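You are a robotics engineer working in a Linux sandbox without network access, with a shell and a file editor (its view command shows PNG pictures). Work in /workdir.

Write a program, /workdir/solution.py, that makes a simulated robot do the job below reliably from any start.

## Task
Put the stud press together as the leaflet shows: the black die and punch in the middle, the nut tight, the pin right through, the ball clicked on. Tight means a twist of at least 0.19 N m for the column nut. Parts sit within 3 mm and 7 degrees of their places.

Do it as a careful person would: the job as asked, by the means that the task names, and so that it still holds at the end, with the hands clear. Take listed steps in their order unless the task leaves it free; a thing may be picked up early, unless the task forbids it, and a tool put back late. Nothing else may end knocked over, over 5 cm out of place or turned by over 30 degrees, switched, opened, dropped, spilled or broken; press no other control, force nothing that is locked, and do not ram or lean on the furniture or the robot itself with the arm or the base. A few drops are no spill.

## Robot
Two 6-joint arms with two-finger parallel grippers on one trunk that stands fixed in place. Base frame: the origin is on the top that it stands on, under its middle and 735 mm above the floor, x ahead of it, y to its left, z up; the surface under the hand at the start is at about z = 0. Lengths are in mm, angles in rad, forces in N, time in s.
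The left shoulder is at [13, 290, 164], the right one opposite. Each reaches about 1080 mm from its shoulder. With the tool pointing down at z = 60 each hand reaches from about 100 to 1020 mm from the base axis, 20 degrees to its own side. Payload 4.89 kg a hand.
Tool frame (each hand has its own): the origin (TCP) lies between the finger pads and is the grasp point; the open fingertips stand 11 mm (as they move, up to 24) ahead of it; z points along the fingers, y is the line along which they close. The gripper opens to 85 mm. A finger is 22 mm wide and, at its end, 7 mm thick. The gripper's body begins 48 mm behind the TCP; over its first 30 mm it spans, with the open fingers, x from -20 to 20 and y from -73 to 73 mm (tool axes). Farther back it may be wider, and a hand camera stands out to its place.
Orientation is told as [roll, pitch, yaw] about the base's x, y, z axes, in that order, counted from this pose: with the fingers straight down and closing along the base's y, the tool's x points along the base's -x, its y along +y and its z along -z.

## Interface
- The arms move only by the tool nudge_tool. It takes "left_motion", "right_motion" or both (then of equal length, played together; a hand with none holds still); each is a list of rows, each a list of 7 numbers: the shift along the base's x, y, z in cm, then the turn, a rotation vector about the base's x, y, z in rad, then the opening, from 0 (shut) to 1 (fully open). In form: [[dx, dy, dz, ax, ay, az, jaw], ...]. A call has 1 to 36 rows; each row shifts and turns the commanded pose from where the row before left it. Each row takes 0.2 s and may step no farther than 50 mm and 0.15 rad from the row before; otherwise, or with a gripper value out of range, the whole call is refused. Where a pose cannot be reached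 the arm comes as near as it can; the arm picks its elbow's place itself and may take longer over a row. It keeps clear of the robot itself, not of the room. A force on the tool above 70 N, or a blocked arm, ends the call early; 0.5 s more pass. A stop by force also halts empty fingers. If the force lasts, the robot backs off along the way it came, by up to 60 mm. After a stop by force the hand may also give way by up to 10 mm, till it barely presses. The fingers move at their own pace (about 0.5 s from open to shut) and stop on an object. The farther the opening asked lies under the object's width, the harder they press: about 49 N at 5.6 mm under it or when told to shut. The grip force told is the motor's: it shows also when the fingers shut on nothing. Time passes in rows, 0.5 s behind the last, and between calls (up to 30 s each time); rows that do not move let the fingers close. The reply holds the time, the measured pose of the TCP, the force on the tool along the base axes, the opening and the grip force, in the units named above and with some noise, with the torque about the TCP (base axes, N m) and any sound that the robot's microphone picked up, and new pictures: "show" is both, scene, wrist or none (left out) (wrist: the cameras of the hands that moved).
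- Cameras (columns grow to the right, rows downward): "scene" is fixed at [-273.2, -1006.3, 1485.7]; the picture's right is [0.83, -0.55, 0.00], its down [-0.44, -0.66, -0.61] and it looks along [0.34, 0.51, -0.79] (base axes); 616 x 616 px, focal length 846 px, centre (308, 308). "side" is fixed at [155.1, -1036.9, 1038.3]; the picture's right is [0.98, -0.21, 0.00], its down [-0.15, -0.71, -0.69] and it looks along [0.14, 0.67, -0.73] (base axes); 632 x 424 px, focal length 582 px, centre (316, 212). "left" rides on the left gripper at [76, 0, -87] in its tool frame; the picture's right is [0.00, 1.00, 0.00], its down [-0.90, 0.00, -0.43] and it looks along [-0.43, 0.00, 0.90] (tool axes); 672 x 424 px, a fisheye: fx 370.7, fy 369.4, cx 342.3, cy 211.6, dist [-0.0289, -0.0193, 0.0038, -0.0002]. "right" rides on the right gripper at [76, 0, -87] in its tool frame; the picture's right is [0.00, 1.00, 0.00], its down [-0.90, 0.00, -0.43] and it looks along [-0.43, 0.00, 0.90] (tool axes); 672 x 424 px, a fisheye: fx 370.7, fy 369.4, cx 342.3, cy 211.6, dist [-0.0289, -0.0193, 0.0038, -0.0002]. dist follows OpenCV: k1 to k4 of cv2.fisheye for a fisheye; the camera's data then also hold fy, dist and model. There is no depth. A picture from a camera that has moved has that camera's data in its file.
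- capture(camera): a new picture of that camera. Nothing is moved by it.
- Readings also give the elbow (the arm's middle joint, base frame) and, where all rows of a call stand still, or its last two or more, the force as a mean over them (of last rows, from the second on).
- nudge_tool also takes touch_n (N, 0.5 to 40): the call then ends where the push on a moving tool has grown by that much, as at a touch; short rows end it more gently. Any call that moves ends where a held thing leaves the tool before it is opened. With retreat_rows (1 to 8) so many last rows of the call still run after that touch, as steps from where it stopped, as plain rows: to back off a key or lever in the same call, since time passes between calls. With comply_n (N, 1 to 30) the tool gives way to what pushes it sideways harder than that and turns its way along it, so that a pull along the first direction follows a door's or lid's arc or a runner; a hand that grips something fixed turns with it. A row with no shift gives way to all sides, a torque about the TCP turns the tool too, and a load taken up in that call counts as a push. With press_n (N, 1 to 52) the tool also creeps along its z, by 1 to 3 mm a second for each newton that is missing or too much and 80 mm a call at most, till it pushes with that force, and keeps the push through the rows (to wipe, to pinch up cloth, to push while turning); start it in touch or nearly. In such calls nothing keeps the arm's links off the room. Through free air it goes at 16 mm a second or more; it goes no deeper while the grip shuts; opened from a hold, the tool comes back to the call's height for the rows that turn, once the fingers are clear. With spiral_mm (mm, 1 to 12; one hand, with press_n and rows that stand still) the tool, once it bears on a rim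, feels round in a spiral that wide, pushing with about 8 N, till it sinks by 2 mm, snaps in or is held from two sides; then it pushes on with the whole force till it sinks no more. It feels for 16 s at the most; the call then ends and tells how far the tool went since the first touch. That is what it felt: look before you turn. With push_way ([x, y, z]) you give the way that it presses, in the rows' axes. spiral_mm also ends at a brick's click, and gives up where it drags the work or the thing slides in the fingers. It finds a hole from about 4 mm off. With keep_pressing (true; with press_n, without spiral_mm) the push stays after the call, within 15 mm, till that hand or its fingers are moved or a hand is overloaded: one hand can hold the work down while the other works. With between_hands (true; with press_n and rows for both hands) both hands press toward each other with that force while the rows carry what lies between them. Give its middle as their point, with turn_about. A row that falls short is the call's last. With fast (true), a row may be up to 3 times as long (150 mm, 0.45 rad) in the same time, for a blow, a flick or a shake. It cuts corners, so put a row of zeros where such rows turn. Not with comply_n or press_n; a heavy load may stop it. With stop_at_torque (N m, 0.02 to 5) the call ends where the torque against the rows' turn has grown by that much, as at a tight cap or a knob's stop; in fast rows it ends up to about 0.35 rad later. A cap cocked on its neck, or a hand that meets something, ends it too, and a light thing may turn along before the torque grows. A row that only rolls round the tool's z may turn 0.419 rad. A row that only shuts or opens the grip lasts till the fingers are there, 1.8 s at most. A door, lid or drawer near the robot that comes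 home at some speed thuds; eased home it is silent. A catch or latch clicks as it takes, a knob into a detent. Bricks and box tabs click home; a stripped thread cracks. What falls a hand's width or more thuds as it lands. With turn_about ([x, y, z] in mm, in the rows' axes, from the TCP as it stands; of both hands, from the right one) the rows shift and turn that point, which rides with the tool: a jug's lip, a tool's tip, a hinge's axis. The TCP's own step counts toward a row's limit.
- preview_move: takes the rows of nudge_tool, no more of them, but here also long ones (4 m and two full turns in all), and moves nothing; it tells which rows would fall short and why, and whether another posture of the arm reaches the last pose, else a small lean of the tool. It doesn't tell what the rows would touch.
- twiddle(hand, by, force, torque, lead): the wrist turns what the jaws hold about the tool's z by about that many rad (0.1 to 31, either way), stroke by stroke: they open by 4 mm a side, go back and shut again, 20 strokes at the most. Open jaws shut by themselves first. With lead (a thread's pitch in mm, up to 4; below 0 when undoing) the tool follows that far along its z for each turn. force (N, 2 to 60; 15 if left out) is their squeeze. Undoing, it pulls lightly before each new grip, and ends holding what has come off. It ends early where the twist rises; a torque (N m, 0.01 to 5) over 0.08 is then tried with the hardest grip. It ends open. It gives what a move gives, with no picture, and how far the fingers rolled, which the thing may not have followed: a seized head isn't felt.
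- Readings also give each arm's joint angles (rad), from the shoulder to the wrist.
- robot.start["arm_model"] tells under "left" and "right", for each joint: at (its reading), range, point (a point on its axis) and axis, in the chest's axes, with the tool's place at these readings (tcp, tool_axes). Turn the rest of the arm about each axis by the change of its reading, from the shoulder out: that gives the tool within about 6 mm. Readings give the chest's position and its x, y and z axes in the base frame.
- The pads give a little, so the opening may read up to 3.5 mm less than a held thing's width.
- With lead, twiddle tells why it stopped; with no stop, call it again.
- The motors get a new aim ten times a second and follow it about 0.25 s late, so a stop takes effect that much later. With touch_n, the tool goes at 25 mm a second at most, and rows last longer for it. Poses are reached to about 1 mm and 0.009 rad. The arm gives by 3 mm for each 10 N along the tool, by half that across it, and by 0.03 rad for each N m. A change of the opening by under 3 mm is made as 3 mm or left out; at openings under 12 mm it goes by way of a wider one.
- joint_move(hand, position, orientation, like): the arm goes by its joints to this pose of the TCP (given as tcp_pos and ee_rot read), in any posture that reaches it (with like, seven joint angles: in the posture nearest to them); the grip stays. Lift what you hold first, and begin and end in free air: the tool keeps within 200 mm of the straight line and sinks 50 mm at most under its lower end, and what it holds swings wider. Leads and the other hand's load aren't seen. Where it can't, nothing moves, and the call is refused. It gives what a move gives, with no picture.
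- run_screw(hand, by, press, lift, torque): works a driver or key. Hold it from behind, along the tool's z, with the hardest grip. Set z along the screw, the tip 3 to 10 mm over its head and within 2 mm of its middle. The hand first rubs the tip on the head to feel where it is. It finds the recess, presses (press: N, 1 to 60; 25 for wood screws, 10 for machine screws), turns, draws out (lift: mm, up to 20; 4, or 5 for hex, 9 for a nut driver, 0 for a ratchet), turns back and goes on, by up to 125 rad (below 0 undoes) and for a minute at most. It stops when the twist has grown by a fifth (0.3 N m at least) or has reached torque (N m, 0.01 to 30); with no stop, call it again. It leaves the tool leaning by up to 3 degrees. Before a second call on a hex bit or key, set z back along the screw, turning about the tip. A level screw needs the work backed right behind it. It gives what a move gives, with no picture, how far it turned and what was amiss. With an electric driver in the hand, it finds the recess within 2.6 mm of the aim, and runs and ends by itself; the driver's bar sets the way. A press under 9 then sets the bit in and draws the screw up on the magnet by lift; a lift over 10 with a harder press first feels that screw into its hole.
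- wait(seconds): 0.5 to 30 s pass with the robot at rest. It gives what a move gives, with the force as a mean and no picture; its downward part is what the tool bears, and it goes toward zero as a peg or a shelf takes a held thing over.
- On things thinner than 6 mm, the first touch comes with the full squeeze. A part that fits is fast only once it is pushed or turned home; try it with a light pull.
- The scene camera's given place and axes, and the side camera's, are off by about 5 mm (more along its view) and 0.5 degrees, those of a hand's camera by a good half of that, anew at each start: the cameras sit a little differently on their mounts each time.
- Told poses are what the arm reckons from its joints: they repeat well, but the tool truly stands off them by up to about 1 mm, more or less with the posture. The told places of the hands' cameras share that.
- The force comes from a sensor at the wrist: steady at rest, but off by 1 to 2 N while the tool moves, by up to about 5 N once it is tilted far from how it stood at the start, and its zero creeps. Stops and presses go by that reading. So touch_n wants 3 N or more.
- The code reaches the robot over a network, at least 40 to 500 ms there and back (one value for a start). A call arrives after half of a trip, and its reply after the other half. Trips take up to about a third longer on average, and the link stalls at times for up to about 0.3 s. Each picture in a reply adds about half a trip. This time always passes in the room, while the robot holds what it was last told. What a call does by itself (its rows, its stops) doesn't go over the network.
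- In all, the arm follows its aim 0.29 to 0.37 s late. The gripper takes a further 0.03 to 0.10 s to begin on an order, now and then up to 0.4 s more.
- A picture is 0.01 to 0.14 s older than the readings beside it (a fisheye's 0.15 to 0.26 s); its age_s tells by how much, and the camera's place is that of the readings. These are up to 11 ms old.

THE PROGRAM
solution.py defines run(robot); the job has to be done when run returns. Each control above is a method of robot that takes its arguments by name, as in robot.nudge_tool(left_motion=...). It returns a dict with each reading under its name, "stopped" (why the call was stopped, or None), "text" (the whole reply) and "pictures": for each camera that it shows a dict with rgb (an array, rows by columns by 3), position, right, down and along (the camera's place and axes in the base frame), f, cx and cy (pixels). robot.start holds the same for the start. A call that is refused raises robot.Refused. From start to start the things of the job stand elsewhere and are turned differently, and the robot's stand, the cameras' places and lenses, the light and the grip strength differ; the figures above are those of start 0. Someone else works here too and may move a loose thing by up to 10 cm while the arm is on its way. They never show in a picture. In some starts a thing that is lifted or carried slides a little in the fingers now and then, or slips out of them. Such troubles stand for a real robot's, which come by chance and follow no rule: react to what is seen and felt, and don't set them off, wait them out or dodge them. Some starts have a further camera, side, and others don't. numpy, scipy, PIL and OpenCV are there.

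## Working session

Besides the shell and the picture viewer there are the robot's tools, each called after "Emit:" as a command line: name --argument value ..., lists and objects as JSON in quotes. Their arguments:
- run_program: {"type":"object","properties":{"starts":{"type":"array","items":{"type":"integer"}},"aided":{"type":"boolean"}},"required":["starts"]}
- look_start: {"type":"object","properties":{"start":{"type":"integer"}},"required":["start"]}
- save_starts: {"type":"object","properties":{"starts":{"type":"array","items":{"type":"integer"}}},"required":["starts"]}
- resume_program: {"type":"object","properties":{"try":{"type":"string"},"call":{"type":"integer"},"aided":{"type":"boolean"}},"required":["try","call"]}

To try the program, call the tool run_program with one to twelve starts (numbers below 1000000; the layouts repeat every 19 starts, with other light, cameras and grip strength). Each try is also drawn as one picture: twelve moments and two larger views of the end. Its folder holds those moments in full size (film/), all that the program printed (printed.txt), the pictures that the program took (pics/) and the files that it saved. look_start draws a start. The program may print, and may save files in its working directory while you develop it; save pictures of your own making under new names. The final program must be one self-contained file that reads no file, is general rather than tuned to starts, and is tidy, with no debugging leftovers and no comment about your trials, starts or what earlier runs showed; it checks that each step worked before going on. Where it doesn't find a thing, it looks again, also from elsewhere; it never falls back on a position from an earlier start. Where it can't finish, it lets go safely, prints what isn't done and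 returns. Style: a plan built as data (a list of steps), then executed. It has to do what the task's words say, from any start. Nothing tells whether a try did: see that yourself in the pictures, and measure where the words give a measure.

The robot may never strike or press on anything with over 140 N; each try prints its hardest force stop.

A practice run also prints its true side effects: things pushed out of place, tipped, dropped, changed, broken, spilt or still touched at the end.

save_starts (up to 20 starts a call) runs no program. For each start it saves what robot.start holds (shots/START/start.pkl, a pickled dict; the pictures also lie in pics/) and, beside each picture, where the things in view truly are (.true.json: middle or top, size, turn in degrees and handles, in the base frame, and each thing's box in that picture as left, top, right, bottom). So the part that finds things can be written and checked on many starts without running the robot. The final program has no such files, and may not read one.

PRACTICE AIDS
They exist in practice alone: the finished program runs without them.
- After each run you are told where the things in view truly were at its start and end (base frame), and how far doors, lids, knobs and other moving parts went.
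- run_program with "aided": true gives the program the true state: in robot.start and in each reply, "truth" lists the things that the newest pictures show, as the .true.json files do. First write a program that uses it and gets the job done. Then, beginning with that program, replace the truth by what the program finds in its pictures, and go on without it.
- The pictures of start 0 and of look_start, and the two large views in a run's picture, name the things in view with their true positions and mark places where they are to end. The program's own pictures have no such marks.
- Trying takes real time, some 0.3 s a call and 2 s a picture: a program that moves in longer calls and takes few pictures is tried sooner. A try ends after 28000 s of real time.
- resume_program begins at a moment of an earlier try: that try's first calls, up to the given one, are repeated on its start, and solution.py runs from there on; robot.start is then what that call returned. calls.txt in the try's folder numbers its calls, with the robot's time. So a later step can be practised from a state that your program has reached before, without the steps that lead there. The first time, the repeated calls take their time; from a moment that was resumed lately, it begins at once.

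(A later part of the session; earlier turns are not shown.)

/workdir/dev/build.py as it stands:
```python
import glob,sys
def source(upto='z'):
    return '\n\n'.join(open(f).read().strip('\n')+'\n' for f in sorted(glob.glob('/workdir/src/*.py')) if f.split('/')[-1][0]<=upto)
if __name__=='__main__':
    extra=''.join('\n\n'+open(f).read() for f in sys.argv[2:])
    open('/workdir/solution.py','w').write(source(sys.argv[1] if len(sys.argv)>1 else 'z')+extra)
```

```bash
cd /workdir && cat src/e_finder.py src/d_vision.py
```

```text
# ---------------------------------------------------------------- finding things

SURE, CLEAR = 0.42, 0.58  # the likeness from which a find is trusted at last, and from which it is trusted at once


class Volume:
    """What the views agree on in each cell of a box, outside the known things: level edges, and paints."""

    def __init__(self, views, low, high, cell, paints, known):
        self.low, self.pitch = np.array(low, float), np.array([cell, cell, 2 * cell])
        self.counts = np.ceil((high - self.low) / self.pitch / [4, 4, 1]).astype(int) * [4, 4, 1]
        self.strides = np.array([1, self.counts[0], self.counts[0] * self.counts[1]])
        size = tuple(map(int, self.counts[:2]))
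        sparse = [np.arange(1.5, count, 4) for count in size]
        floor = self.low + np.stack([*np.meshgrid(*sparse), np.zeros((len(sparse[1]), len(sparse[0])))], -1) * cell
        sums = np.zeros((3 + len(paints), *self.counts[::-1]), np.float32)
        for view in views:
            blur = max(0.7, 0.45 * cell * view.focal[0] / max(view.eye[2], norm(view.eye - floor).min()))
            image = np.dstack([view.colours(blur), view.free])
            for level, layer in enumerate(np.moveaxis(sums, 1, 0)):
                pixels = cv2.resize(view.project(floor + Z * level * self.pitch[2]).astype(np.float32), size)
                flat = view.sample(image, pixels)
                weight = cv2.erode(flat[..., 3], np.ones((3, 3)))
                left, top, width, height = cv2.boundingRect((weight > 0).astype(np.uint8))
                if min(width, height) < 3:
                    continue
                window = np.s_[top:top + height, left:left + width]
                colours = np.ascontiguousarray(flat[window][..., :3])
                along, across = (cv2.Sobel(colours, cv2.CV_32F, *order, scale=1 / 8) for order in ((1, 0), (0, 1)))
                a, b, c = (np.einsum("...i,...i", *pair) for pair in ((along, along), (across, across), (along, across)))
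                shares = [paint_share(colours, paint) for paint in paints]
                for total, term in zip(layer, [1, (a - b) / (a + b + 0.003), 2 * c / (a + b + 0.003), *shares]):
                    total[window] += weight[window] * term
        sums[1:] /= np.maximum(sums[0], 1.7)
        sums = sums.reshape(len(sums), -1)
        marked = np.flatnonzero(sum(abs(values) for values in sums[1:]) > 0.3)
        marked = marked[self.place(marked)[:, 2] > BOARD_TOP + 2]
        places = self.place(marked)
        for k in range(len(known.half)):
            sums[:, marked[known[k:k + 1].distance(places) < 1.5]] = 0
        self.edges, self.paints = sums[1:3], dict(zip(paints, sums[3:]))

    def place(self, cells):
        return self.low + np.asarray(cells)[..., None] // self.strides % self.counts * self.pitch

    def search(self, shape, paint, up, headings, heights):
        """The best (merit, pose) for each heading, with the shape's `up` up and its lowest point within `heights`."""
        tilt = turn_onto(up, Z)
        template = Template(shape, paint, tuple(unit(up)))
        coloured = paint in self.paints
        evidence = self.paints.get(paint)
        anchor = template.painted[0] if coloured else template.edges[0]
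        first, last = np.clip(np.round((np.add(heights, anchor[2] - template.foot) - self.low[2]) / self.pitch[2]), 0, None).astype(int)
        band = np.s_[first * self.strides[2]:(last + 1) * self.strides[2]]
        starts = band.start + np.flatnonzero((evidence[band] if coloured else np.hypot(*self.edges[:, band])) > 0.3)
        for angle in headings if len(starts) else ():
            spin, cells, merit = turn(Z * angle), starts, 0.0

            def read(values, points):
                offsets = np.round((points - anchor) @ spin.T / self.pitch).astype(int) @ self.strides
                return values.take(cells[:, None] + offsets, mode="clip")

            for chunk, keep in ((np.s_[:2], 0.25), (np.s_[2:8], 0.2), (np.s_[8:20], 0.2), (np.s_[20:], 1)):
                directions = 2 * (template.directions[chunk] + angle)
                merit = merit - sum(read(values, template.edges[chunk]) @ (wave(directions) * template.level[chunk])
                                    for values, wave in zip(self.edges, (np.cos, np.sin)))
                if coloured:
                    merit = merit + (read(evidence, template.painted[chunk]) - 0.6 * read(evidence, template.halo[chunk])).sum(1)
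                count = min(len(cells), max(150, int(keep * len(cells))))
                best = np.argpartition(-merit, count - 1)[:count]
                cells, merit = cells[best], merit[best]
            places, merit = self.place(cells[np.argsort(-merit)]), -np.sort(-merit)
            for _ in range(30 if len(headings) == 1 else 5):
                if not len(merit):
                    break
                yield merit[0] / Template.COUNT, pose(places[0] - spin @ anchor, spin @ tilt)
                apart = norm((places - places[0])[:, :2]) > 12
                places, merit = places[apart], merit[apart]


@lru_cache(maxsize=None)
class Template:
    """Samples of a shape as seen from above: on its edges, on its paint and just beside it."""
    COUNT = 60

    def __init__(self, shape, paint, up):
        tilt, pick = turn_onto(up, Z), np.random.default_rng(0).permutation

        def some(count):
            return np.resize(pick(count), self.COUNT)

        points, tangents = (values @ tilt.T for values in shape.outline(shape.centre + 2000 * np.array(up)))
        level = np.flatnonzero(abs(tangents[:, 2]) < 0.8)
        odds = rarity(tangents[level])
        level = np.random.default_rng(0).choice(level, self.COUNT, len(level) < self.COUNT, odds / odds.sum())
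        self.edges, self.directions = points[level], np.arctan2(tangents[level, 1], tangents[level, 0])
        self.level = norm(tangents[level, :2])
        points, normals, _ = shape.painted(paint)
        painted = points - 1.5 * normals
        self.painted = painted[some(len(painted))] @ tilt.T
        self.painted[0] = self.painted[(shape.bulk.distance(self.painted @ tilt) - 0.02 * self.painted[:, 2]).argmin()]
        halo = points + 6 * normals
        halo = halo[np.isinf(shape.bulk.hit(halo + 200 * np.array(up), -np.array([up]), -4))]
        self.halo, self.foot = halo[some(len(halo))] @ tilt.T, (shape.skin @ up).min()


def paint_support(shape, paint, placing, views, others):
    """How much of the shape's visible paint the views show where it should be."""
    faces = shape.painted(paint)
    points, normals, owners = (values[::1 + len(values) // 200] for values in faces)
    points, normals = apply(placing, points), normals @ placing[:3, :3].T
    seen, sums = np.zeros((2, len(shape.solids)))
    for view in views:
        shown = (normals * unit(view.eye - points)).sum(1) > 0.3
        shown[shown] = view.shows(points[shown], others + shape.bulk.at(placing))
        np.add.at(seen, owners[shown], 1)
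        np.add.at(sums, owners[shown], paint_share(view.shade(view.sample(view.soft, view.project(points[shown]))), paint))
    return math.exp(np.average(np.log((sums + 0.1) / (seen + 0.1)), weights=np.minimum(seen, 15))) if seen.any() else 0.0


def best_views(views, point, others, count=4):
    """The nearest few of the views that show the point, from directions well apart."""
    costs = {view: norm(view.eye - point) / 200 + norm(view.project(point) - view.centre) / 400
             for view in views if view.shows(point[None], others)[0]}
    chosen = []
    while costs and len(chosen) < count:
        chosen.append(min(costs, key=costs.get))
        costs = {view: cost + 2 * max(0, 0.6 - angle_between(view.eye - point, chosen[-1].eye - point))
                 for view, cost in costs.items() if view is not chosen[-1]}
    return chosen


def likeness(kind, placing, views, others):
    """From 0 to 1, how well the views show a part of this kind in this pose."""
    return edge_support(kind.shape, placing, views, others) * math.sqrt(paint_support(kind.shape, kind.paint, placing, views, others))


def refine(kind, guess, views, others):
    """Fits the part to the views again and again while that makes it likelier; gives (likeness, kind, pose)."""
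    scale = np.mean([view.focal[0] / norm(view.eye - apply(guess, kind.shape.centre)) for view in views])
    reach, best = scale * (2.5 + 0.04 * kind.shape.radius), (-1, kind, guess)
    for _ in range(3):
        placing = fit(kind.shape, best[2], views, others, (3, 3, 1.5, 0.1, 0.1, 0.1), np.geomspace(max(reach, 3), 1.6, 4))
        score = likeness(kind, placing, views, others) - 0.03 * max(0, kind.misfit(placing, others) - 1.5)
        gain, best = score - best[0], max(best, (score, kind, placing), key=lambda find: find[0])
        if gain < 0.02 or score < 0.2:
            break
    return best


def polish(find, views, others):
    """Tries the find end over end and, if it is doubtful, leaning or slid, for as long as that makes it likelier."""
    for _ in range(3):
        score, kind, placing = find
        guesses = [placing @ half_turn(X, kind.pinches[0][0])] if kind.round and OVER in kind.falls else []
        if score < 0.72:
            guesses += [turned(placing, turn(0.17 * axis), apply(placing, kind.probes.mean(0))) for axis in circle(6)]
            guesses += [placing @ pose(Y * slide) for slide in (-30, -18, -8, 8, 18, 30) if kind is FENCE]
        find = max((refine(kind, guess, views, others) for guess in guesses), key=lambda find: find[0], default=find)
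        if find[0] < score + 0.015:
            return score, kind, placing
    return find


def tumbled(kind, centre, others):
    """Every pose in which a small round part may lie with its middle over this spot."""
    for up in kind.rests + kind.falls:
        for angle in steps(np.pi, 2 * np.pi if abs(up[2]) == 1 else np.pi / 6):
            rotation = turn(Z * angle) @ turn_onto(up, Z)
            guess = pose(centre + Z * kind.shape.radius - rotation @ kind.shape.centre, rotation)
            for _ in range(3):
                guess = shifted(guess, -Z * kind.gaps(guess, others).min())
            yield guess


def second_thoughts(kind, finds, views, others):
    """Finds from trying every way to lie at the likeliest spots, for as long as none of them is clearly right."""
    spots, best = [], max((score for score, _, _ in finds), default=0)
    for _, _, placing in sorted(finds, key=lambda find: -find[0]):
        centre = apply(placing, kind.shape.centre)
        if best < CLEAR and len(spots) < 4 and all(norm(centre - spot) > 12 for spot in spots):
            spots.append(centre)
            chosen = best_views(views, centre, others[:0], 3)
            for guess in tumbled(kind, centre, others) if len(chosen) > 1 else ():
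                yield (find := refine(kind, guess, chosen, others))
                best = max(best, find[0])


def identify(wanted, views, low, high, others, cell, fallen=False, hints=(), effort=1):
    """Finds parts of the wanted kinds in a box; gives a list of (likeness, kind, pose), the surest first."""
    known = others.near((low + high) / 2, norm(high - low) / 2)
    volume = Volume(views, low, high, cell, sorted({kind.paint for kind in wanted} - {"grey"}), known)
    finds = [refine(kind, placing, views, others) for kind, placing in hints]
    for kind in dict.fromkeys(wanted):
        guesses, tries = [], 4 * effort * (1 + wanted.count(kind))
        for up in kind.rests + kind.falls * fallen:
            count = 1 if kind.round and abs(up[2]) == 1 else max(16, round(np.pi * kind.shape.radius / cell))
            guesses += volume.search(kind.shape, kind.paint, up, steps(np.pi, 2 * np.pi / count), (-2, high[2] if fallen else 21))
        guesses.sort(key=lambda guess: -guess[0])
        rested = guesses[:2]
        for merit, guess in guesses[2:60 * tries]:
            sunk = kind.gaps(guess, others).min()
            if abs(sunk) < 11:
                guess = shifted(guess, -Z * sunk)
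                rested.append((merit - 0.02 * abs(sunk) - 0.06 * kind.misfit(guess, others), guess))
            if len(rested) > 15 * tries:
                break
        tried = []
        for merit, guess in sorted(rested, key=lambda guess: -guess[0]):
            centre = apply(guess, kind.shape.centre)
            near = [other for other in tried if norm(apply(other, kind.shape.centre) - centre) < 0.5 * kind.shape.radius + 6]
            if len(near) >= 4 or any(kind.apart(guess, other) < 0.15 * kind.shape.radius + 6 for other in near):
                continue
            tried.append(guess)
            chosen = best_views(views, centre, others[:0])
            if len(chosen) > 1:
                finds.append(refine(kind, guess, chosen, others))
            if len(tried) >= tries:
                break
        if fallen and kind.shape.radius < 20 and kind.falls:
            finds += second_thoughts(kind, [find for find in finds if find[1] is kind], views, others)
    chosen, wanted, standing = [], list(wanted), others[others.centre[:, 0, 2] > BOARD_TOP]
    for find in sorted(finds, key=lambda find: -find[0] - 0.002 * min(find[1].shape.radius, 40)):
        _, kind, placing = find
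        if kind in wanted and not kind.overlaps(placing, sum((other.shape.bulk.at(at) for _, other, at in chosen), standing)):
            chosen.append(polish(find, best_views(views, apply(placing, kind.shape.centre), others[:0]), others))
            wanted.remove(kind)
    return chosen
# ---------------------------------------------------------------- pictures and fitting

def ramp(values, low, high):
    return np.clip((values - low) / (high - low), 0, 1)


def paint_share(colours, paint):
    """How likely each of these colours (log RGB, with the board's at 0) is that paint."""
    red, green, blue = np.moveaxis(colours, -1, 0)
    warm, yellow = red - green, green - blue
    if paint == "green":
        return ramp(yellow - warm, 0.1, 0.25) * ramp(-warm, 0.1, 0.2)
    if paint == "blue":
        return ramp(-yellow, 0.2, 0.32) * ramp(-warm, 0.1, 0.2)
    if paint == "yellow":
        return np.maximum(ramp(yellow, 0.28, 0.5), 0.6 * ramp(red, 0.35, 0.5) * ramp(yellow, -0.1, 0.1))
    if paint == "red":
        return ramp(warm - 0.25 * yellow, 0.2, 0.4)
    neutral = ramp(np.maximum(abs(warm + 0.04), abs(yellow + 0.06)), 0.36, 0.22)
    return neutral * (ramp(green, -0.5, -0.95) if paint == "black" else ramp(green, -1.05, -0.7))


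def squared_slopes(image):
    """Gradients as squared vectors, so that light-dark and dark-light edges count alike."""
    across, down = (np.atleast_3d(cv2.Scharr(image, cv2.CV_32F, *order)) / 32 for order in ((1, 0), (0, 1)))
    return np.dstack([(across ** 2 - down ** 2).sum(2), 2 * (across * down).sum(2)])


class View:
    """A picture from a hand's fisheye camera.  `screen` is the robot's own bulk as it stood."""

    def __init__(self, picture, arm, screen):
        axes = np.array([picture["right"], picture["down"], picture["along"]]).T
        self.told = pose(picture["position"], Rotation.from_matrix(axes).as_matrix())
        self.focal, self.centre = np.array([picture["f"], picture["fy"]]), np.array([picture["cx"], picture["cy"]])
        self.lens = np.array([*picture["dist"][::-1], 1.0])
        self.rgb, self.size = picture["rgb"], np.array(picture["rgb"].shape[1::-1])
        self.arm, self.screen = arm, screen
        self.camera = self.told @ arm.mount

    @property
    def eye(self):
        return self.camera[:3, 3]

    def moved(self, change):
        """The same view, with the camera and its screen moved in this way."""
        view = copy.copy(self)
        view.camera, view.screen = change @ self.camera, self.screen.at(change)
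        return view

    def project(self, points, camera=None):
        local = apply(inverse(self.camera if camera is None else camera), points)
        radial = np.maximum(norm(local[..., :2]), 1e-9)
        angle = np.minimum(np.arctan2(radial, local[..., 2]), 1.45)
        return local[..., :2] * (angle * np.polyval(self.lens, angle ** 2) / radial)[..., None] * self.focal + self.centre

    def rays(self, pixels):
        flat = (pixels - self.centre) / self.focal
        angle = radial = np.maximum(norm(flat), 1e-9)
        for _ in range(6):
            angle = radial / np.polyval(self.lens, angle ** 2)
        local = np.concatenate([flat * (np.sin(angle) / radial)[..., None], np.cos(angle)[..., None]], -1)
        return local @ self.camera[:3, :3].T

    def sample(self, image, pixels):
        pixels = pixels.astype(np.float32)
        return cv2.remap(image, pixels if pixels.ndim == 3 else pixels[None], None, cv2.INTER_LINEAR).reshape(
            pixels.shape[:-1] + image.shape[2:]) if pixels.size else np.zeros(pixels.shape[:-1] + image.shape[2:])

    def shows(self, points, others):
        """Which points lie in the picture and are hidden neither by the robot nor by the other bulk."""
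        pixels, sight = self.project(points), self.eye - points
        shown = ((pixels > 4) & (pixels < self.size - 5)).all(-1)
        if shown.any():
            middle, reach = points[shown].mean(0), norm(np.ptp(points[shown], axis=0)) / 2 + 12
            line = np.linspace(middle, self.eye, math.ceil(norm(middle - self.eye) / 20) + 1)
            bulk = self.screen + others
            bulk = bulk[bulk.distances(line).min(1) < reach]
            shown[shown] = bulk.hit(points[shown], unit(sight[shown]), 0.8) > norm(sight[shown]) - 12
        return shown

    @cached_property
    def free(self):
        """1 where the robot does not hide the view."""
        grid = np.stack(np.meshgrid(*(np.arange(3.5, side, 8) for side in self.size)), -1)
        rays = self.rays(grid).reshape(-1, 3)
        free = np.isinf(self.screen.hit(self.eye + 12 * rays, rays)).reshape(grid.shape[:2]).astype(np.float32)
        return cv2.resize(cv2.erode(free, np.ones((3, 3))), tuple(map(int, self.size)))

    def shade(self, rgb):
        """Log colours, counted from the board's."""
        return np.log((rgb + np.float32(8)) / np.float32(self.arm.tint + 8))

    def colours(self, blur):
        return self.shade(cv2.GaussianBlur(self.rgb.astype(np.float32), (0, 0), blur))

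    @cached_property
    def soft(self):
        return cv2.GaussianBlur(self.rgb, (0, 0), 1)

    @cached_property
    def slopes(self):
        return squared_slopes(cv2.GaussianBlur(np.log(self.rgb + np.float32(25)), (0, 0), 0.7))

    @cached_property
    def blue_slopes(self):
        mask = cv2.morphologyEx(paint_share(self.colours(1), "blue"), cv2.MORPH_CLOSE, np.ones((5, 5)))
        return squared_slopes(cv2.GaussianBlur(0.25 * mask, (0, 0), 1.2))

    def edges_near(self, slopes, pixels, normals, reach):
        """Offset and contrast of the likeliest edge along each normal."""
        offsets = np.arange(-reach - 0.5, reach + 0.6, 0.25)
        slopes = self.sample(slopes, pixels[:, None] + offsets[:, None] * normals[:, None])
        u, v = normals.T[..., None]
        contrast = np.sqrt(np.maximum(slopes[..., 0] * (u * u - v * v) + slopes[..., 1] * 2 * u * v, 0))
        contrast = ndimage.gaussian_filter1d(contrast, 2, axis=1, mode="nearest")
        before, here, after = contrast[:, :-2], contrast[:, 1:-1], contrast[:, 2:]
        merit = ((here >= before) & (here > after)) * np.sqrt(here) * np.exp(-1.4 * (offsets[1:-1] / reach) ** 2)
        best = np.arange(len(pixels)), merit.argmax(1)
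        bend = np.minimum(before[best] - 2 * here[best] + after[best], -1e-9)
        fraction = np.clip(0.5 * (before[best] - after[best]) / bend, -0.5, 0.5)
        return offsets[1:-1][best[1]] + 0.25 * fraction, here[best] * (merit[best] > 0)


def rarity(tangents):
    """Weights that let the few edges across a long part count against the many along it."""
    spread = tangents.T @ tangents / len(tangents)
    return 1 / (0.1 + np.einsum("ij,jk,ik->i", tangents, spread, tangents))


class Trace:
    """The outline of a shape in one view, matched to the picture's edges."""

    def __init__(self, view, shape, placing, others):
        points, tangents = shape.outline(apply(inverse(placing), view.eye))
        slant = norm(cross(tangents, unit(points - apply(inverse(placing), view.eye))))
        shown = view.shows(apply(placing, points), others) & (slant > 0.15)
        self.view, self.shape, self.points, self.tangents = view, shape, points[shown], tangents[shown]
        self.slopes = view.blue_slopes if shape.ribbed else view.slopes
        self.slop = 1 + shape.ribbed * 0.3 * view.focal[0] / norm(view.eye - placing[:3, 3])

    def match(self, placing, reach):
        pixels = self.view.project(apply(placing, self.points))
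        self.normals = unit(self.view.project(apply(placing, self.points + 0.1 * self.tangents)) - pixels) @ [[0, 1], [-1, 0]]
        self.offsets, contrast = self.view.edges_near(self.slopes, pixels, self.normals, reach * self.slop)
        if self.shape in (SPRING_SHAPE, KNOB_SHAPE):  # these look swollen or shrunk, depending on what lies behind them
            outward = self.outward(placing)
            self.offsets -= outward * np.clip(np.median(outward * self.offsets), -self.slop, self.slop)
        self.targets = pixels + self.offsets[:, None] * self.normals
        self.weights = np.clip((contrast - 0.008) / 0.03, 0, 1)
        return self

    def outward(self, placing):
        """1 where a point's normal leads away from the shape's middle, -1 where it leads towards it."""
        spokes = self.view.project(apply(placing, self.points)) - self.view.project(apply(placing, self.shape.centre))
        return np.sign((spokes * self.normals).sum(1))

    def misses(self, placing, camera=None):
        return ((self.view.project(apply(placing, self.points), camera) - self.targets) * self.normals).sum(1) / self.slop

    @property
    def support(self):
        """For each point, how well an edge lies right under it."""
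        return self.weights * np.exp(-0.5 * (self.offsets / self.slop / 1.2) ** 2)


def solve(misses, weights, values, leeway, scale):
    """Robust Gauss-Newton steps on `misses(values)`; each value is drawn towards 0 by its leeway."""
    for _ in range(3):
        miss = misses(values)
        slope = np.stack([(misses(values + 1e-3 * change) - miss) / 1e-3 for change in np.diag(leeway)], 1)
        weighted = slope.T * weights / (1 + (miss / scale) ** 2) / scale ** 2
        pull = values / np.maximum(leeway, 1e-9)
        values = values - leeway * np.linalg.solve(weighted @ slope + np.eye(len(values)), weighted @ miss + pull)
    return values


def nudged(placing, values, about, axes=np.eye(3)):
    return shifted(turned(placing, turn(axes @ values[3:6]), about), axes @ values[:3])


def fit(shape, start, views, others, leeway, reaches=(5, 3.5, 2.5, 2, 1.5), axes=np.eye(3)):
    """The pose near `start` in which the shape's outline lies on the edges in the views.

    `leeway` tells how far it is expected to be shifted along, and turned about, each of the axes.
    """
    values, placing, about = np.zeros(6), start, apply(start, shape.centre)
    for number, reach in enumerate(reaches):
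        if number % 2 == 0:
            traces = [trace for view in views if len((trace := Trace(view, shape, placing, others)).points) > 8]
        if not traces:
            break
        weights = np.concatenate([trace.match(placing, reach).weights * min(1, 40 / len(trace.points)) for trace in traces])
        values = solve(lambda v: np.concatenate([trace.misses(nudged(start, v, about, axes)) for trace in traces]),
                       weights, values, np.array(leeway, float), 0.35 * reach)
        placing = nudged(start, values, about, axes)
    return placing


def edge_support(shape, placing, views, others):
    traces = [trace.match(placing, 2) for view in views if len((trace := Trace(view, shape, placing, others)).points) > 8]
    if not traces:
        return 0.0
    return np.average(np.concatenate([trace.support for trace in traces]),
                      weights=rarity(np.concatenate([trace.tangents for trace in traces])))


def calibrate(views, bench, others):
    """Where the camera truly sits on its hand, and where the bench stands, from views of the press's base."""
    traces = []
    for view in views:
        placing = fit(BASE_SHAPE, bench, [view], others, (6, 6, 6, 0.02, 0.02, 0.02), (12, 9, 6, 4, 3, 2, 1.5))
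        traces.append(Trace(view, BASE_SHAPE, placing, others).match(placing, 1.5))

    def unpack(values):
        return nudged(np.eye(4), values[:6], np.zeros(3)), nudged(bench, values[6:], bench[:3, 3])

    def misses(values):
        mount, placing = unpack(values)
        return np.concatenate([trace.misses(placing, trace.view.told @ mount) for trace in traces])

    weights = np.concatenate([trace.weights * 40 / len(trace.points) for trace in traces])
    values, leeway = np.zeros(12), np.array([3, 3, 4, 0.008, 0.008, 0.008, 20, 20, 0.7, 0, 0, 0.1])
    for scale in (8, 3, 1.5):
        values = solve(misses, weights, values, leeway, scale)
    return *unpack(values), np.average(np.abs(misses(values)), weights=weights)
```

```bash
cd /workdir && python3 dev/build.py z && wc -l solution.py && grep -n "open(\|pickle\|truth\|DROP" solution.py; python3 -c "import solution; print('ok')"; cat dev/x_drop.py; free -g; nproc
```

```text
2182 solution.py
ok
# ---- practice of the recovery: the program itself lets parts fall during their first carry
import random as _rd
_D=dict(rng=None,due=None,done=set())
_pu=pick_up
def pick_up(cell,part,arm,grip,tool):
    _pu(cell,part,arm,grip,tool)
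    if _D['rng'] is None: _D['rng']=_rd.Random(repr(cell.robot.start['pictures']['scene']['position'])+'a')
    n=sum(p.kind.shape.radius==part.kind.shape.radius for p in cell.parts)
    k=len([p for p in cell.parts if p.fitted])
    if k not in _D['done']:
        _D['done'].add(k)
        if _D['rng'].random()<(0.3 if n>2 else 0.65): _D['due']=(arm,_D['rng'].randint(2,14))
_mv2=Arm.move
def _m2(self,*g,**k):
    if _D['due'] and _D['due'][0] is self and self.load and g and not set(k)-{'show'}:
        row=_D['due'][1]; _D['due']=None; poses=[]
        for a,b in zip((self.aim,)+g,g): poses+=poses[-1:]+self.leg(a,b,45)
        rows=self.rows(poses); row=min(row,len(rows)-1); rows=[list(r) for r in rows[:row+2]]
        for r in rows[row:]: r[6]=min(1,(self.load.grip.width+25)/OPEN)
        rows+=[[0]*6+[rows[-1][6]]]*3+[[0]*7]*4
        self.reply=self.robot.nudge_tool(**{self.name+'_motion':rows}); self.aim=self.tool
        log('    DROP',self.load.kind.name,'row',row,self.tool,'w',self.width)
        return _mv2(self)
    return _mv2(self,*g,**k)
Arm.move=_m2
               total        used        free      shared  buff/cache   available
Mem:               3           0           3           0           0           3
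Swap:              0           0           0
2
```

Emit:
run_program --starts '[1000,1001,1002,1003,1004,1005,1006,1007,1008,1009]' --aided false

```text
start 1000: the program ran to its end; ended at 1144 s after 308 calls; force stops 0; side effects: none; picture: runs/025_start1000/film.png
truly, at the start (base frame, mm): edge fence middle [182.0, 242.0, 25.0], turned 134.0 degrees; press head middle [368.0, 202.0, 48.0], turned -162.0 degrees; thick washer middle [330.0, 335.0, 23.0], turned -90.0 degrees; stud die middle [251.0, -226.0, 24.0], turned -3.0 degrees; return spring middle [411.0, -315.0, 23.0], turned 134.0 degrees; stud punch middle [334.0, -241.0, 43.0], turned 129.0 degrees; eyelet die middle [193.0, -305.0, 13.0], turned -84.0 degrees; return spring middle [433.0, -450.0, 8.0], turned 178.0 degrees; eyelet punch middle [344.0, -342.0, 43.0], turned 13.0 degrees; stud die middle [216.0, -140.0, 24.0], turned -60.0 degrees; return spring middle [220.0, -390.0, 23.0], turned 63.0 degrees; stud punch middle [283.0, -113.0, 43.0], turned -5.0 degrees; press lever middle [557.0, -336.0, 53.0], turned 82.0 degrees; pivot pin middle [449.0, -344.0, 27.0], turned 24.0 degrees; column nut middle [386.0, 389.0, 19.0], turned -129.0 degrees; handle ball middle [499.0, 369.0, 26.0], turned -94.0 degrees
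truly, at the end (base frame, mm): edge fence middle [378.0, -10.0, 46.0], turned 90.0 degrees; press head middle [404.0, -9.0, 123.0], turned -90.0 degrees; thick washer middle [459.0, -10.0, 159.0], turned -135.0 degrees; stud die middle [345.0, -62.0, 44.0], turned -7.0 degrees; return spring middle [346.0, 44.0, 114.0], turned 173.0 degrees; stud punch middle [346.0, -61.0, 106.0], turned 144.0 degrees; eyelet die middle [345.0, -10.0, 44.0], turned 124.0 degrees; return spring middle [345.0, -61.0, 114.0], turned 131.0 degrees; eyelet punch middle [346.0, -9.0, 106.0], turned 58.0 degrees; stud die middle [346.0, 42.0, 44.0], turned -61.0 degrees; return spring middle [346.0, -9.0, 114.0], turned 155.0 degrees; stud punch middle [346.0, 43.0, 106.0], turned -5.0 degrees; press lever middle [364.0, -8.0, 185.0], turned -90.0 degrees; pivot pin middle [402.0, -17.0, 147.0], turned 8.0 degrees; column nut middle [458.0, -10.0, 170.0], turned 53.0 degrees; handle ball middle [322.0, -8.0, 232.0], turned -169.0 degrees
The press is assembled.

start 1001: the program ran to its end; ended at 1127 s after 307 calls; force stops 0; side effects: none; picture: runs/025_start1001/film.png
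truly, at the start (base frame, mm): edge fence middle [222.0, 211.0, 28.0], turned 41.0 degrees; press head middle [414.0, 305.0, 48.0], turned -90.0 degrees; thick washer middle [330.0, 435.0, 23.0], turned -90.0 degrees; stud die middle [235.0, -145.0, 26.0], turned -90.0 degrees; return spring middle [196.0, -254.0, 12.0], turned 89.0 degrees; stud punch middle [355.0, -145.0, 43.0], turned -90.0 degrees; eyelet die middle [245.0, -238.0, 20.0], turned -161.0 degrees; return spring middle [337.0, -313.0, 23.0], turned 67.0 degrees; eyelet punch middle [298.0, -180.0, 43.0], turned 131.0 degrees; stud die middle [255.0, -54.0, 20.0], turned 148.0 degrees; return spring middle [209.0, -93.0, 23.0], turned -70.0 degrees; stud punch middle [287.0, -20.0, 43.0], turned 34.0 degrees; press lever middle [465.0, -131.0, 58.0], turned -167.0 degrees; pivot pin middle [450.0, -244.0, 27.0], turned 24.0 degrees; column nut middle [394.0, 486.0, 19.0], turned -126.0 degrees; handle ball middle [525.0, 459.0, 26.0], turned 23.0 degrees
truly, at the end (base frame, mm): edge fence middle [378.0, 90.0, 46.0], turned 90.0 degrees; press head middle [404.0, 90.0, 123.0], turned -90.0 degrees; thick washer middle [459.0, 90.0, 159.0], turned -133.0 degrees; stud die middle [346.0, 142.0, 44.0], turned -88.0 degrees; return spring middle [346.0, 90.0, 114.0], turned -167.0 degrees; stud punch middle [346.0, 143.0, 106.0], turned -68.0 degrees; eyelet die middle [345.0, 90.0, 44.0], turned 137.0 degrees; return spring middle [346.0, 142.0, 114.0], turned 127.0 degrees; eyelet punch middle [346.0, 90.0, 106.0], turned 151.0 degrees; stud die middle [345.0, 38.0, 44.0], turned 143.0 degrees; return spring middle [346.0, 38.0, 114.0], turned -54.0 degrees; stud punch middle [346.0, 38.0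, 106.0], turned 33.0 degrees; press lever middle [364.0, 91.0, 185.0], turned -89.0 degrees; pivot pin middle [402.0, 83.0, 147.0], turned 8.0 degrees; column nut middle [458.0, 90.0, 170.0], turned 58.0 degrees; handle ball middle [322.0, 90.0, 232.0], turned -69.0 degrees
Setback: the ball is no longer where it was.
Not in place: pin.

start 1002: the program ran to its end; ended at 1106 s after 313 calls; force stops 0; side effects: none; picture: runs/025_start1002/film.png
truly, at the start (base frame, mm): edge fence middle [177.0, 191.0, 25.0], turned 0.0 degrees; press head middle [444.0, 202.0, 48.0], turned -68.0 degrees; thick washer middle [330.0, 335.0, 23.0], turned -90.0 degrees; stud die middle [266.0, -234.0, 20.0], turned 0.0 degrees; return spring middle [406.0, -328.0, 23.0], turned -157.0 degrees; stud punch middle [344.0, -262.0, 43.0], turned -81.0 degrees; eyelet die middle [262.0, -340.0, 24.0], turned 103.0 degrees; return spring middle [398.0, -400.0, 23.0], turned 12.0 degrees; eyelet punch middle [355.0, -310.0, 43.0], turned -90.0 degrees; stud die middle [282.0, -142.0, 24.0], turned 156.0 degrees; return spring middle [233.0, 40.0, 23.0], turned -28.0 degrees; stud punch middle [332.0, -161.0, 43.0], turned 134.0 degrees; press lever middle [467.0, -220.0, 58.0], turned -90.0 degrees; pivot pin middle [449.0, -344.0, 27.0], turned 24.0 degrees; column nut middle [469.0, 423.0, 10.0], turned 28.0 degrees; handle ball middle [584.0, 391.0, 14.0], turned -46.0 degrees
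truly, at the end (base frame, mm): edge fence middle [378.0, -9.0, 46.0], turned -90.0 degrees; press head middle [404.0, -10.0, 123.0], turned -90.0 degrees; thick washer middle [459.0, -10.0, 159.0], turned -127.0 degrees; stud die middle [345.0, -62.0, 44.0], turned 35.0 degrees; return spring middle [346.0, -9.0, 114.0], turned -127.0 degrees; stud punch middle [345.0, -61.0, 106.0], turned -67.0 degrees; eyelet die middle [345.0, -10.0, 44.0], turned 146.0 degrees; return spring middle [347.0, 43.0, 114.0], turned 81.0 degrees; eyelet punch middle [345.0, -9.0, 106.0], turned -44.0 degrees; stud die middle [345.0, 42.0, 44.0], turned -176.0 degrees; return spring middle [345.0, -62.0, 114.0], turned -32.0 degrees; stud punch middle [346.0, 43.0, 106.0], turned 148.0 degrees; press lever middle [364.0, -9.0, 185.0], turned -91.0 degrees; pivot pin middle [402.0, -17.0, 147.0], turned 8.0 degrees; column nut middle [458.0, -10.0, 170.0], turned -67.0 degrees; handle ball middle [322.0, -9.0, 232.0], turned -76.0 degrees
The press is assembled.

start 1003: the program ran to its end; ended at 1017 s after 313 calls; force stops 0; side effects: none; picture: runs/025_start1003/film.png
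truly, at the start (base frame, mm): edge fence middle [103.0, 111.0, 23.0], turned -41.0 degrees; press head middle [364.0, 255.0, 48.0], turned -90.0 degrees; thick washer middle [280.0, 385.0, 23.0], turned -90.0 degrees; stud die middle [185.0, -195.0, 26.0], turned -90.0 degrees; return spring middle [157.0, -108.0, 23.0], turned 47.0 degrees; stud punch middle [305.0, -195.0, 43.0], turned -90.0 degrees; eyelet die middle [142.0, -217.0, 13.0], turned -167.0 degrees; return spring middle [507.0, -340.0, 8.0], turned -88.0 degrees; eyelet punch middle [293.0, -235.0, 43.0], turned 119.0 degrees; stud die middle [221.0, -57.0, 24.0], turned 87.0 degrees; return spring middle [441.0, -300.0, 23.0], turned -15.0 degrees; stud punch middle [305.0, -130.0, 43.0], turned -90.0 degrees; press lever middle [398.0, -171.0, 58.0], turned -98.0 degrees; pivot pin middle [400.0, -294.0, 27.0], turned 24.0 degrees; column nut middle [388.0, 425.0, 19.0], turned 43.0 degrees; handle ball middle [473.0, 430.0, 26.0], turned 178.0 degrees
truly, at the end (base frame, mm): edge fence middle [328.0, 40.0, 46.0], turned -90.0 degrees; press head middle [354.0, 40.0, 123.0], turned -90.0 degrees; thick washer middle [409.0, 40.0, 159.0], turned -112.0 degrees; stud die middle [295.0, -12.0, 44.0], turned -89.0 degrees; return spring middle [296.0, 39.0, 114.0], turned -23.0 degrees; stud punch middle [296.0, -12.0, 106.0], turned -75.0 degrees; eyelet die middle [295.0, 40.0, 44.0], turned -178.0 degrees; return spring middle [295.0, -12.0, 114.0], turned 144.0 degrees; eyelet punch middle [296.0, 40.0, 106.0], turned 147.0 degrees; stud die middle [295.0, 92.0, 44.0], turned 86.0 degrees; return spring middle [296.0, 92.0, 114.0], turned 49.0 degrees; stud punch middle [296.0, 92.0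, 106.0], turned -83.0 degrees; press lever middle [314.0, 40.0, 185.0], turned -89.0 degrees; pivot pin middle [352.0, 33.0, 147.0], turned 7.0 degrees; column nut middle [408.0, 40.0, 170.0], turned -130.0 degrees; handle ball middle [272.0, 40.0, 232.0], turned 73.0 degrees
Setback: the spring has left the fingers.
The press is assembled.

start 1004: the program ran to its end; ended at 1132 s after 320 calls; force stops 0; side effects: none; picture: runs/025_start1004/film.png
truly, at the start (base frame, mm): edge fence middle [193.0, 119.0, 27.0], turned 172.0 degrees; press head middle [414.0, 205.0, 48.0], turned -90.0 degrees; thick washer middle [330.0, 335.0, 23.0], turned -90.0 degrees; stud die middle [235.0, -245.0, 26.0], turned -90.0 degrees; return spring middle [388.0, -170.0, 23.0], turned 165.0 degrees; stud punch middle [355.0, -245.0, 43.0], turned -90.0 degrees; eyelet die middle [211.0, -309.0, 24.0], turned -157.0 degrees; return spring middle [394.0, -389.0, 23.0], turned -155.0 degrees; eyelet punch middle [310.0, -276.0, 43.0], turned 81.0 degrees; stud die middle [235.0, -180.0, 26.0], turned -90.0 degrees; return spring middle [253.0, -358.0, 23.0], turned 81.0 degrees; stud punch middle [355.0, -180.0, 43.0], turned -90.0 degrees; press lever middle [467.0, -220.0, 58.0], turned -90.0 degrees; pivot pin middle [450.0, -344.0, 27.0], turned 24.0 degrees; column nut middle [470.0, 313.0, 19.0], turned 66.0 degrees; handle ball middle [529.0, 244.0, 26.0], turned -74.0 degrees
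truly, at the end (base frame, mm): edge fence middle [378.0, -10.0, 46.0], turned 90.0 degrees; press head middle [404.0, -10.0, 123.0], turned -90.0 degrees; thick washer middle [459.0, -10.0, 159.0], turned -145.0 degrees; stud die middle [345.0, -62.0, 44.0], turned -82.0 degrees; return spring middle [346.0, -62.0, 114.0], turned -160.0 degrees; stud punch middle [346.0, 42.0, 106.0], turned -66.0 degrees; eyelet die middle [345.0, -10.0, 44.0], turned 67.0 degrees; return spring middle [346.0, -9.0, 114.0], turned -112.0 degrees; eyelet punch middle [346.0, -9.0, 106.0], turned 112.0 degrees; stud die middle [345.0, 42.0, 44.0], turned -84.0 degrees; return spring middle [346.0, 42.0, 114.0], turned 128.0 degrees; stud punch middle [346.0, -62.0, 106.0], turned -77.0 degrees; press lever middle [364.0, -10.0, 185.0], turned -91.0 degrees; pivot pin middle [402.0, -17.0, 147.0], turned 172.0 degrees; column nut middle [458.0, -10.0, 170.0], turned -104.0 degrees; handle ball middle [322.0, -9.0, 232.0], turned -149.0 degrees
Setback: the head has left the fingers.
Setback: the nut has left the fingers.
The press is assembled.

start 1005: the program ran to its end; ended at 1083 s after 303 calls; force stops 0; side effects: none; picture: runs/025_start1005/film.png
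truly, at the start (base frame, mm): edge fence middle [237.0, 159.0, 28.0], turned -56.0 degrees; press head middle [380.0, 214.0, 48.0], turned -92.0 degrees; thick washer middle [330.0, 335.0, 23.0], turned -90.0 degrees; stud die middle [235.0, -245.0, 26.0], turned -90.0 degrees; return spring middle [404.0, -401.0, 23.0], turned -129.0 degrees; stud punch middle [355.0, -245.0, 43.0], turned -90.0 degrees; eyelet die middle [191.0, -336.0, 13.0], turned -113.0 degrees; return spring middle [266.0, -337.0, 23.0], turned -52.0 degrees; eyelet punch middle [321.0, -304.0, 43.0], turned -120.0 degrees; stud die middle [281.0, -126.0, 24.0], turned 13.0 degrees; return spring middle [237.0, -38.0, 23.0], turned -111.0 degrees; stud punch middle [369.0, -205.0, 43.0], turned 160.0 degrees; press lever middle [467.0, -220.0, 58.0], turned -90.0 degrees; pivot pin middle [449.0, -344.0, 27.0], turned 24.0 degrees; column nut middle [413.0, 360.0, 19.0], turned -176.0 degrees; handle ball middle [551.0, 363.0, 17.0], turned 40.0 degrees
truly, at the end (base frame, mm): edge fence middle [378.0, -10.0, 46.0], turned -90.0 degrees; press head middle [404.0, -10.0, 123.0], turned -90.0 degrees; thick washer middle [459.0, -10.0, 159.0], turned -134.0 degrees; stud die middle [345.0, 42.0, 44.0], turned -84.0 degrees; return spring middle [346.0, -10.0, 114.0], turned -85.0 degrees; stud punch middle [346.0, 42.0, 106.0], turned -56.0 degrees; eyelet die middle [345.0, -10.0, 44.0], turned -107.0 degrees; return spring middle [346.0, 41.0, 114.0], turned -7.0 degrees; eyelet punch middle [346.0, -10.0, 106.0], turned -78.0 degrees; stud die middle [345.0, -62.0, 44.0], turned 5.0 degrees; return spring middle [346.0, -63.0, 114.0], turned -125.0 degrees; stud punch middle [346.0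, -63.0, 106.0], turned 170.0 degrees; press lever middle [364.0, -10.0, 185.0], turned -89.0 degrees; pivot pin middle [402.0, -18.0, 147.0], turned 8.0 degrees; column nut middle [458.0, -10.0, 170.0], turned 17.0 degrees; handle ball middle [322.0, -11.0, 232.0], turned -23.0 degrees
The press is assembled.

start 1006: the program ran to its end; ended at 1052 s after 313 calls; force stops 0; side effects: none; picture: runs/025_start1006/film.png
truly, at the start (base frame, mm): edge fence middle [176.0, 104.0, 7.0], turned 98.0 degrees; press head middle [439.0, 212.0, 48.0], turned -65.0 degrees; thick washer middle [330.0, 335.0, 23.0], turned -90.0 degrees; stud die middle [235.0, -245.0, 26.0], turned -90.0 degrees; return spring middle [238.0, -147.0, 23.0], turned -91.0 degrees; stud punch middle [355.0, -245.0, 43.0], turned -90.0 degrees; eyelet die middle [262.0, -317.0, 24.0], turned 44.0 degrees; return spring middle [183.0, -341.0, 8.0], turned -91.0 degrees; eyelet punch middle [344.0, -340.0, 43.0], turned 127.0 degrees; stud die middle [236.0, -94.0, 24.0], turned 69.0 degrees; return spring middle [288.0, -139.0, 23.0], turned -23.0 degrees; stud punch middle [347.0, -141.0, 43.0], turned -41.0 degrees; press lever middle [464.0, -200.0, 58.0], turned 25.0 degrees; pivot pin middle [449.0, -344.0, 27.0], turned 24.0 degrees; column nut middle [413.0, 373.0, 19.0], turned -141.0 degrees; handle ball middle [521.0, 433.0, 16.0], turned -51.0 degrees
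truly, at the end (base frame, mm): edge fence middle [378.0, -10.0, 46.0], turned -90.0 degrees; press head middle [404.0, -11.0, 123.0], turned -90.0 degrees; thick washer middle [459.0, -10.0, 159.0], turned -132.0 degrees; stud die middle [345.0, -63.0, 44.0], turned -91.0 degrees; return spring middle [345.0, 42.0, 114.0], turned -95.0 degrees; stud punch middle [346.0, 42.0, 106.0], turned -62.0 degrees; eyelet die middle [346.0, -10.0, 44.0], turned 77.0 degrees; return spring middle [346.0, -63.0, 114.0], turned 37.0 degrees; eyelet punch middle [346.0, -11.0, 106.0], turned 169.0 degrees; stud die middle [346.0, 42.0, 44.0], turned 69.0 degrees; return spring middle [345.0, -11.0, 114.0], turned -22.0 degrees; stud punch middle [346.0, -63.0, 106.0], turned -40.0 degrees; press lever middle [363.0, -11.0, 185.0], turned -91.0 degrees; pivot pin middle [401.0, -18.0, 147.0], turned 8.0 degrees; column nut middle [458.0, -10.0, 170.0], turned 48.0 degrees; handle ball middle [321.0, -11.0, 232.0], turned 164.0 degrees
The press is assembled.

start 1007: the program ran to its end; ended at 1116 s after 301 calls; force stops 0; side effects: none; picture: runs/025_start1007/film.png
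truly, at the start (base frame, mm): edge fence middle [208.0, 226.0, 28.0], turned -114.0 degrees; press head middle [464.0, 168.0, 48.0], turned -179.0 degrees; thick washer middle [330.0, 285.0, 23.0], turned -90.0 degrees; stud die middle [235.0, -295.0, 26.0], turned -90.0 degrees; return spring middle [261.0, -342.0, 23.0], turned -19.0 degrees; stud punch middle [355.0, -295.0, 43.0], turned -90.0 degrees; eyelet die middle [222.0, -337.0, 24.0], turned 93.0 degrees; return spring middle [262.0, -455.0, 23.0], turned 112.0 degrees; eyelet punch middle [389.0, -390.0, 43.0], turned -178.0 degrees; stud die middle [280.0, -155.0, 24.0], turned 42.0 degrees; return spring middle [287.0, -36.0, 23.0], turned 104.0 degrees; stud punch middle [347.0, -201.0, 43.0], turned 8.0 degrees; press lever middle [462.0, -263.0, 58.0], turned -32.0 degrees; pivot pin middle [449.0, -394.0, 27.0], turned 24.0 degrees; column nut middle [404.0, 350.0, 19.0], turned 77.0 degrees; handle ball middle [629.0, 301.0, 15.0], turned -58.0 degrees
truly, at the end (base frame, mm): edge fence middle [378.0, -60.0, 46.0], turned -90.0 degrees; press head middle [404.0, -60.0, 123.0], turned -90.0 degrees; thick washer middle [459.0, -60.0, 159.0], turned -136.0 degrees; stud die middle [345.0, -8.0, 44.0], turned -64.0 degrees; return spring middle [345.0, -61.0, 114.0], turned -19.0 degrees; stud punch middle [346.0, -8.0, 106.0], turned -47.0 degrees; eyelet die middle [345.0, -60.0, 44.0], turned 60.0 degrees; return spring middle [346.0, -8.0, 114.0], turned 171.0 degrees; eyelet punch middle [345.0, -60.0, 106.0], turned -137.0 degrees; stud die middle [345.0, -112.0, 44.0], turned 42.0 degrees; return spring middle [346.0, -113.0, 114.0], turned -45.0 degrees; stud punch middle [346.0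, -113.0, 106.0], turned 23.0 degrees; press lever middle [364.0, -60.0, 185.0], turned -90.0 degrees; pivot pin middle [402.0, -68.0, 147.0], turned 8.0 degrees; column nut middle [458.0, -60.0, 170.0], turned -83.0 degrees; handle ball middle [322.0, -60.0, 232.0], turned -141.0 degrees
The press is assembled.

start 1008: the program ran to its end; ended at 1046 s after 300 calls; force stops 0; side effects: none; picture: runs/025_start1008/film.png
truly, at the start (base frame, mm): edge fence middle [208.0, 159.0, 28.0], turned 79.0 degrees; press head middle [373.0, 245.0, 48.0], turned 73.0 degrees; thick washer middle [330.0, 385.0, 23.0], turned -90.0 degrees; stud die middle [235.0, -195.0, 26.0], turned -90.0 degrees; return spring middle [208.0, 46.0, 23.0], turned 169.0 degrees; stud punch middle [355.0, -195.0, 43.0], turned -90.0 degrees; eyelet die middle [241.0, -283.0, 24.0], turned 61.0 degrees; return spring middle [220.0, -240.0, 23.0], turned 12.0 degrees; eyelet punch middle [375.0, -270.0, 43.0], turned -19.0 degrees; stud die middle [291.0, -60.0, 24.0], turned 3.0 degrees; return spring middle [505.0, -297.0, 23.0], turned 52.0 degrees; stud punch middle [328.0, -97.0, 43.0], turned 96.0 degrees; press lever middle [467.0, -170.0, 58.0], turned -90.0 degrees; pivot pin middle [449.0, -294.0, 27.0], turned 24.0 degrees; column nut middle [442.0, 404.0, 19.0], turned -166.0 degrees; handle ball middle [507.0, 363.0, 26.0], turned -166.0 degrees
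truly, at the end (base frame, mm): edge fence middle [378.0, 40.0, 46.0], turned 90.0 degrees; press head middle [404.0, 41.0, 123.0], turned -90.0 degrees; thick washer middle [459.0, 40.0, 159.0], turned -135.0 degrees; stud die middle [345.0, 92.0, 44.0], turned -87.0 degrees; return spring middle [346.0, -11.0, 114.0], turned -174.0 degrees; stud punch middle [346.0, 93.0, 106.0], turned -64.0 degrees; eyelet die middle [345.0, 40.0, 44.0], turned 20.0 degrees; return spring middle [346.0, 92.0, 114.0], turned -63.0 degrees; eyelet punch middle [346.0, 41.0, 106.0], turned 23.0 degrees; stud die middle [345.0, -12.0, 44.0], turned 62.0 degrees; return spring middle [346.0, 41.0, 114.0], turned 80.0 degrees; stud punch middle [346.0, -11.0, 106.0], turned 107.0 degrees; press lever middle [363.0, 41.0, 185.0], turned -89.0 degrees; pivot pin middle [401.0, 33.0, 147.0], turned 7.0 degrees; column nut middle [458.0, 40.0, 170.0], turned 19.0 degrees; handle ball middle [321.0, 40.0, 232.0], turned 145.0 degrees
The press is assembled.

start 1009: the program ran to its end; ended at 1193 s after 327 calls; force stops 0; side effects: none; picture: runs/025_start1009/film.png
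truly, at the start (base frame, mm): edge fence middle [89.0, 92.0, 17.0], turned -79.0 degrees; press head middle [364.0, 205.0, 48.0], turned -90.0 degrees; thick washer middle [280.0, 335.0, 23.0], turned -90.0 degrees; stud die middle [194.0, -266.0, 24.0], turned -147.0 degrees; return spring middle [357.0, -450.0, 8.0], turned 177.0 degrees; stud punch middle [305.0, -245.0, 43.0], turned -90.0 degrees; eyelet die middle [190.0, -343.0, 24.0], turned -81.0 degrees; return spring middle [474.0, -94.0, 23.0], turned 61.0 degrees; eyelet punch middle [282.0, -309.0, 43.0], turned -20.0 degrees; stud die middle [185.0, -180.0, 26.0], turned -90.0 degrees; return spring middle [215.0, -72.0, 23.0], turned 138.0 degrees; stud punch middle [279.0, -157.0, 43.0], turned 70.0 degrees; press lever middle [409.0, -219.0, 58.0], turned -90.0 degrees; pivot pin middle [400.0, -344.0, 27.0], turned 24.0 degrees; column nut middle [392.0, 317.0, 19.0], turned 2.0 degrees; handle ball middle [477.0, 330.0, 26.0], turned 149.0 degrees
truly, at the end (base frame, mm): edge fence middle [328.0, -9.0, 46.0], turned -90.0 degrees; press head middle [354.0, -10.0, 123.0], turned -90.0 degrees; thick washer middle [409.0, -10.0, 159.0], turned 45.0 degrees; stud die middle [295.0, -62.0, 44.0], turned 119.0 degrees; return spring middle [295.0, -62.0, 114.0], turned -52.0 degrees; stud punch middle [296.0, 43.0, 106.0], turned -72.0 degrees; eyelet die middle [296.0, -10.0, 44.0], turned -69.0 degrees; return spring middle [296.0, -10.0, 114.0], turned 68.0 degrees; eyelet punch middle [296.0, -10.0, 106.0], turned 11.0 degrees; stud die middle [295.0, 42.0, 44.0], turned -89.0 degrees; return spring middle [296.0, 43.0, 114.0], turned 137.0 degrees; stud punch middle [296.0, -62.0,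 106.0], turned 87.0 degrees; press lever middle [314.0, -10.0, 185.0], turned -91.0 degrees; pivot pin middle [352.0, -17.0, 147.0], turned 8.0 degrees; column nut middle [408.0, -10.0, 170.0], turned -151.0 degrees; handle ball middle [272.0, -10.0, 232.0], turned 73.0 degrees
Setback: the fingers did not close on the brass die as they should.
The press is assembled.
```

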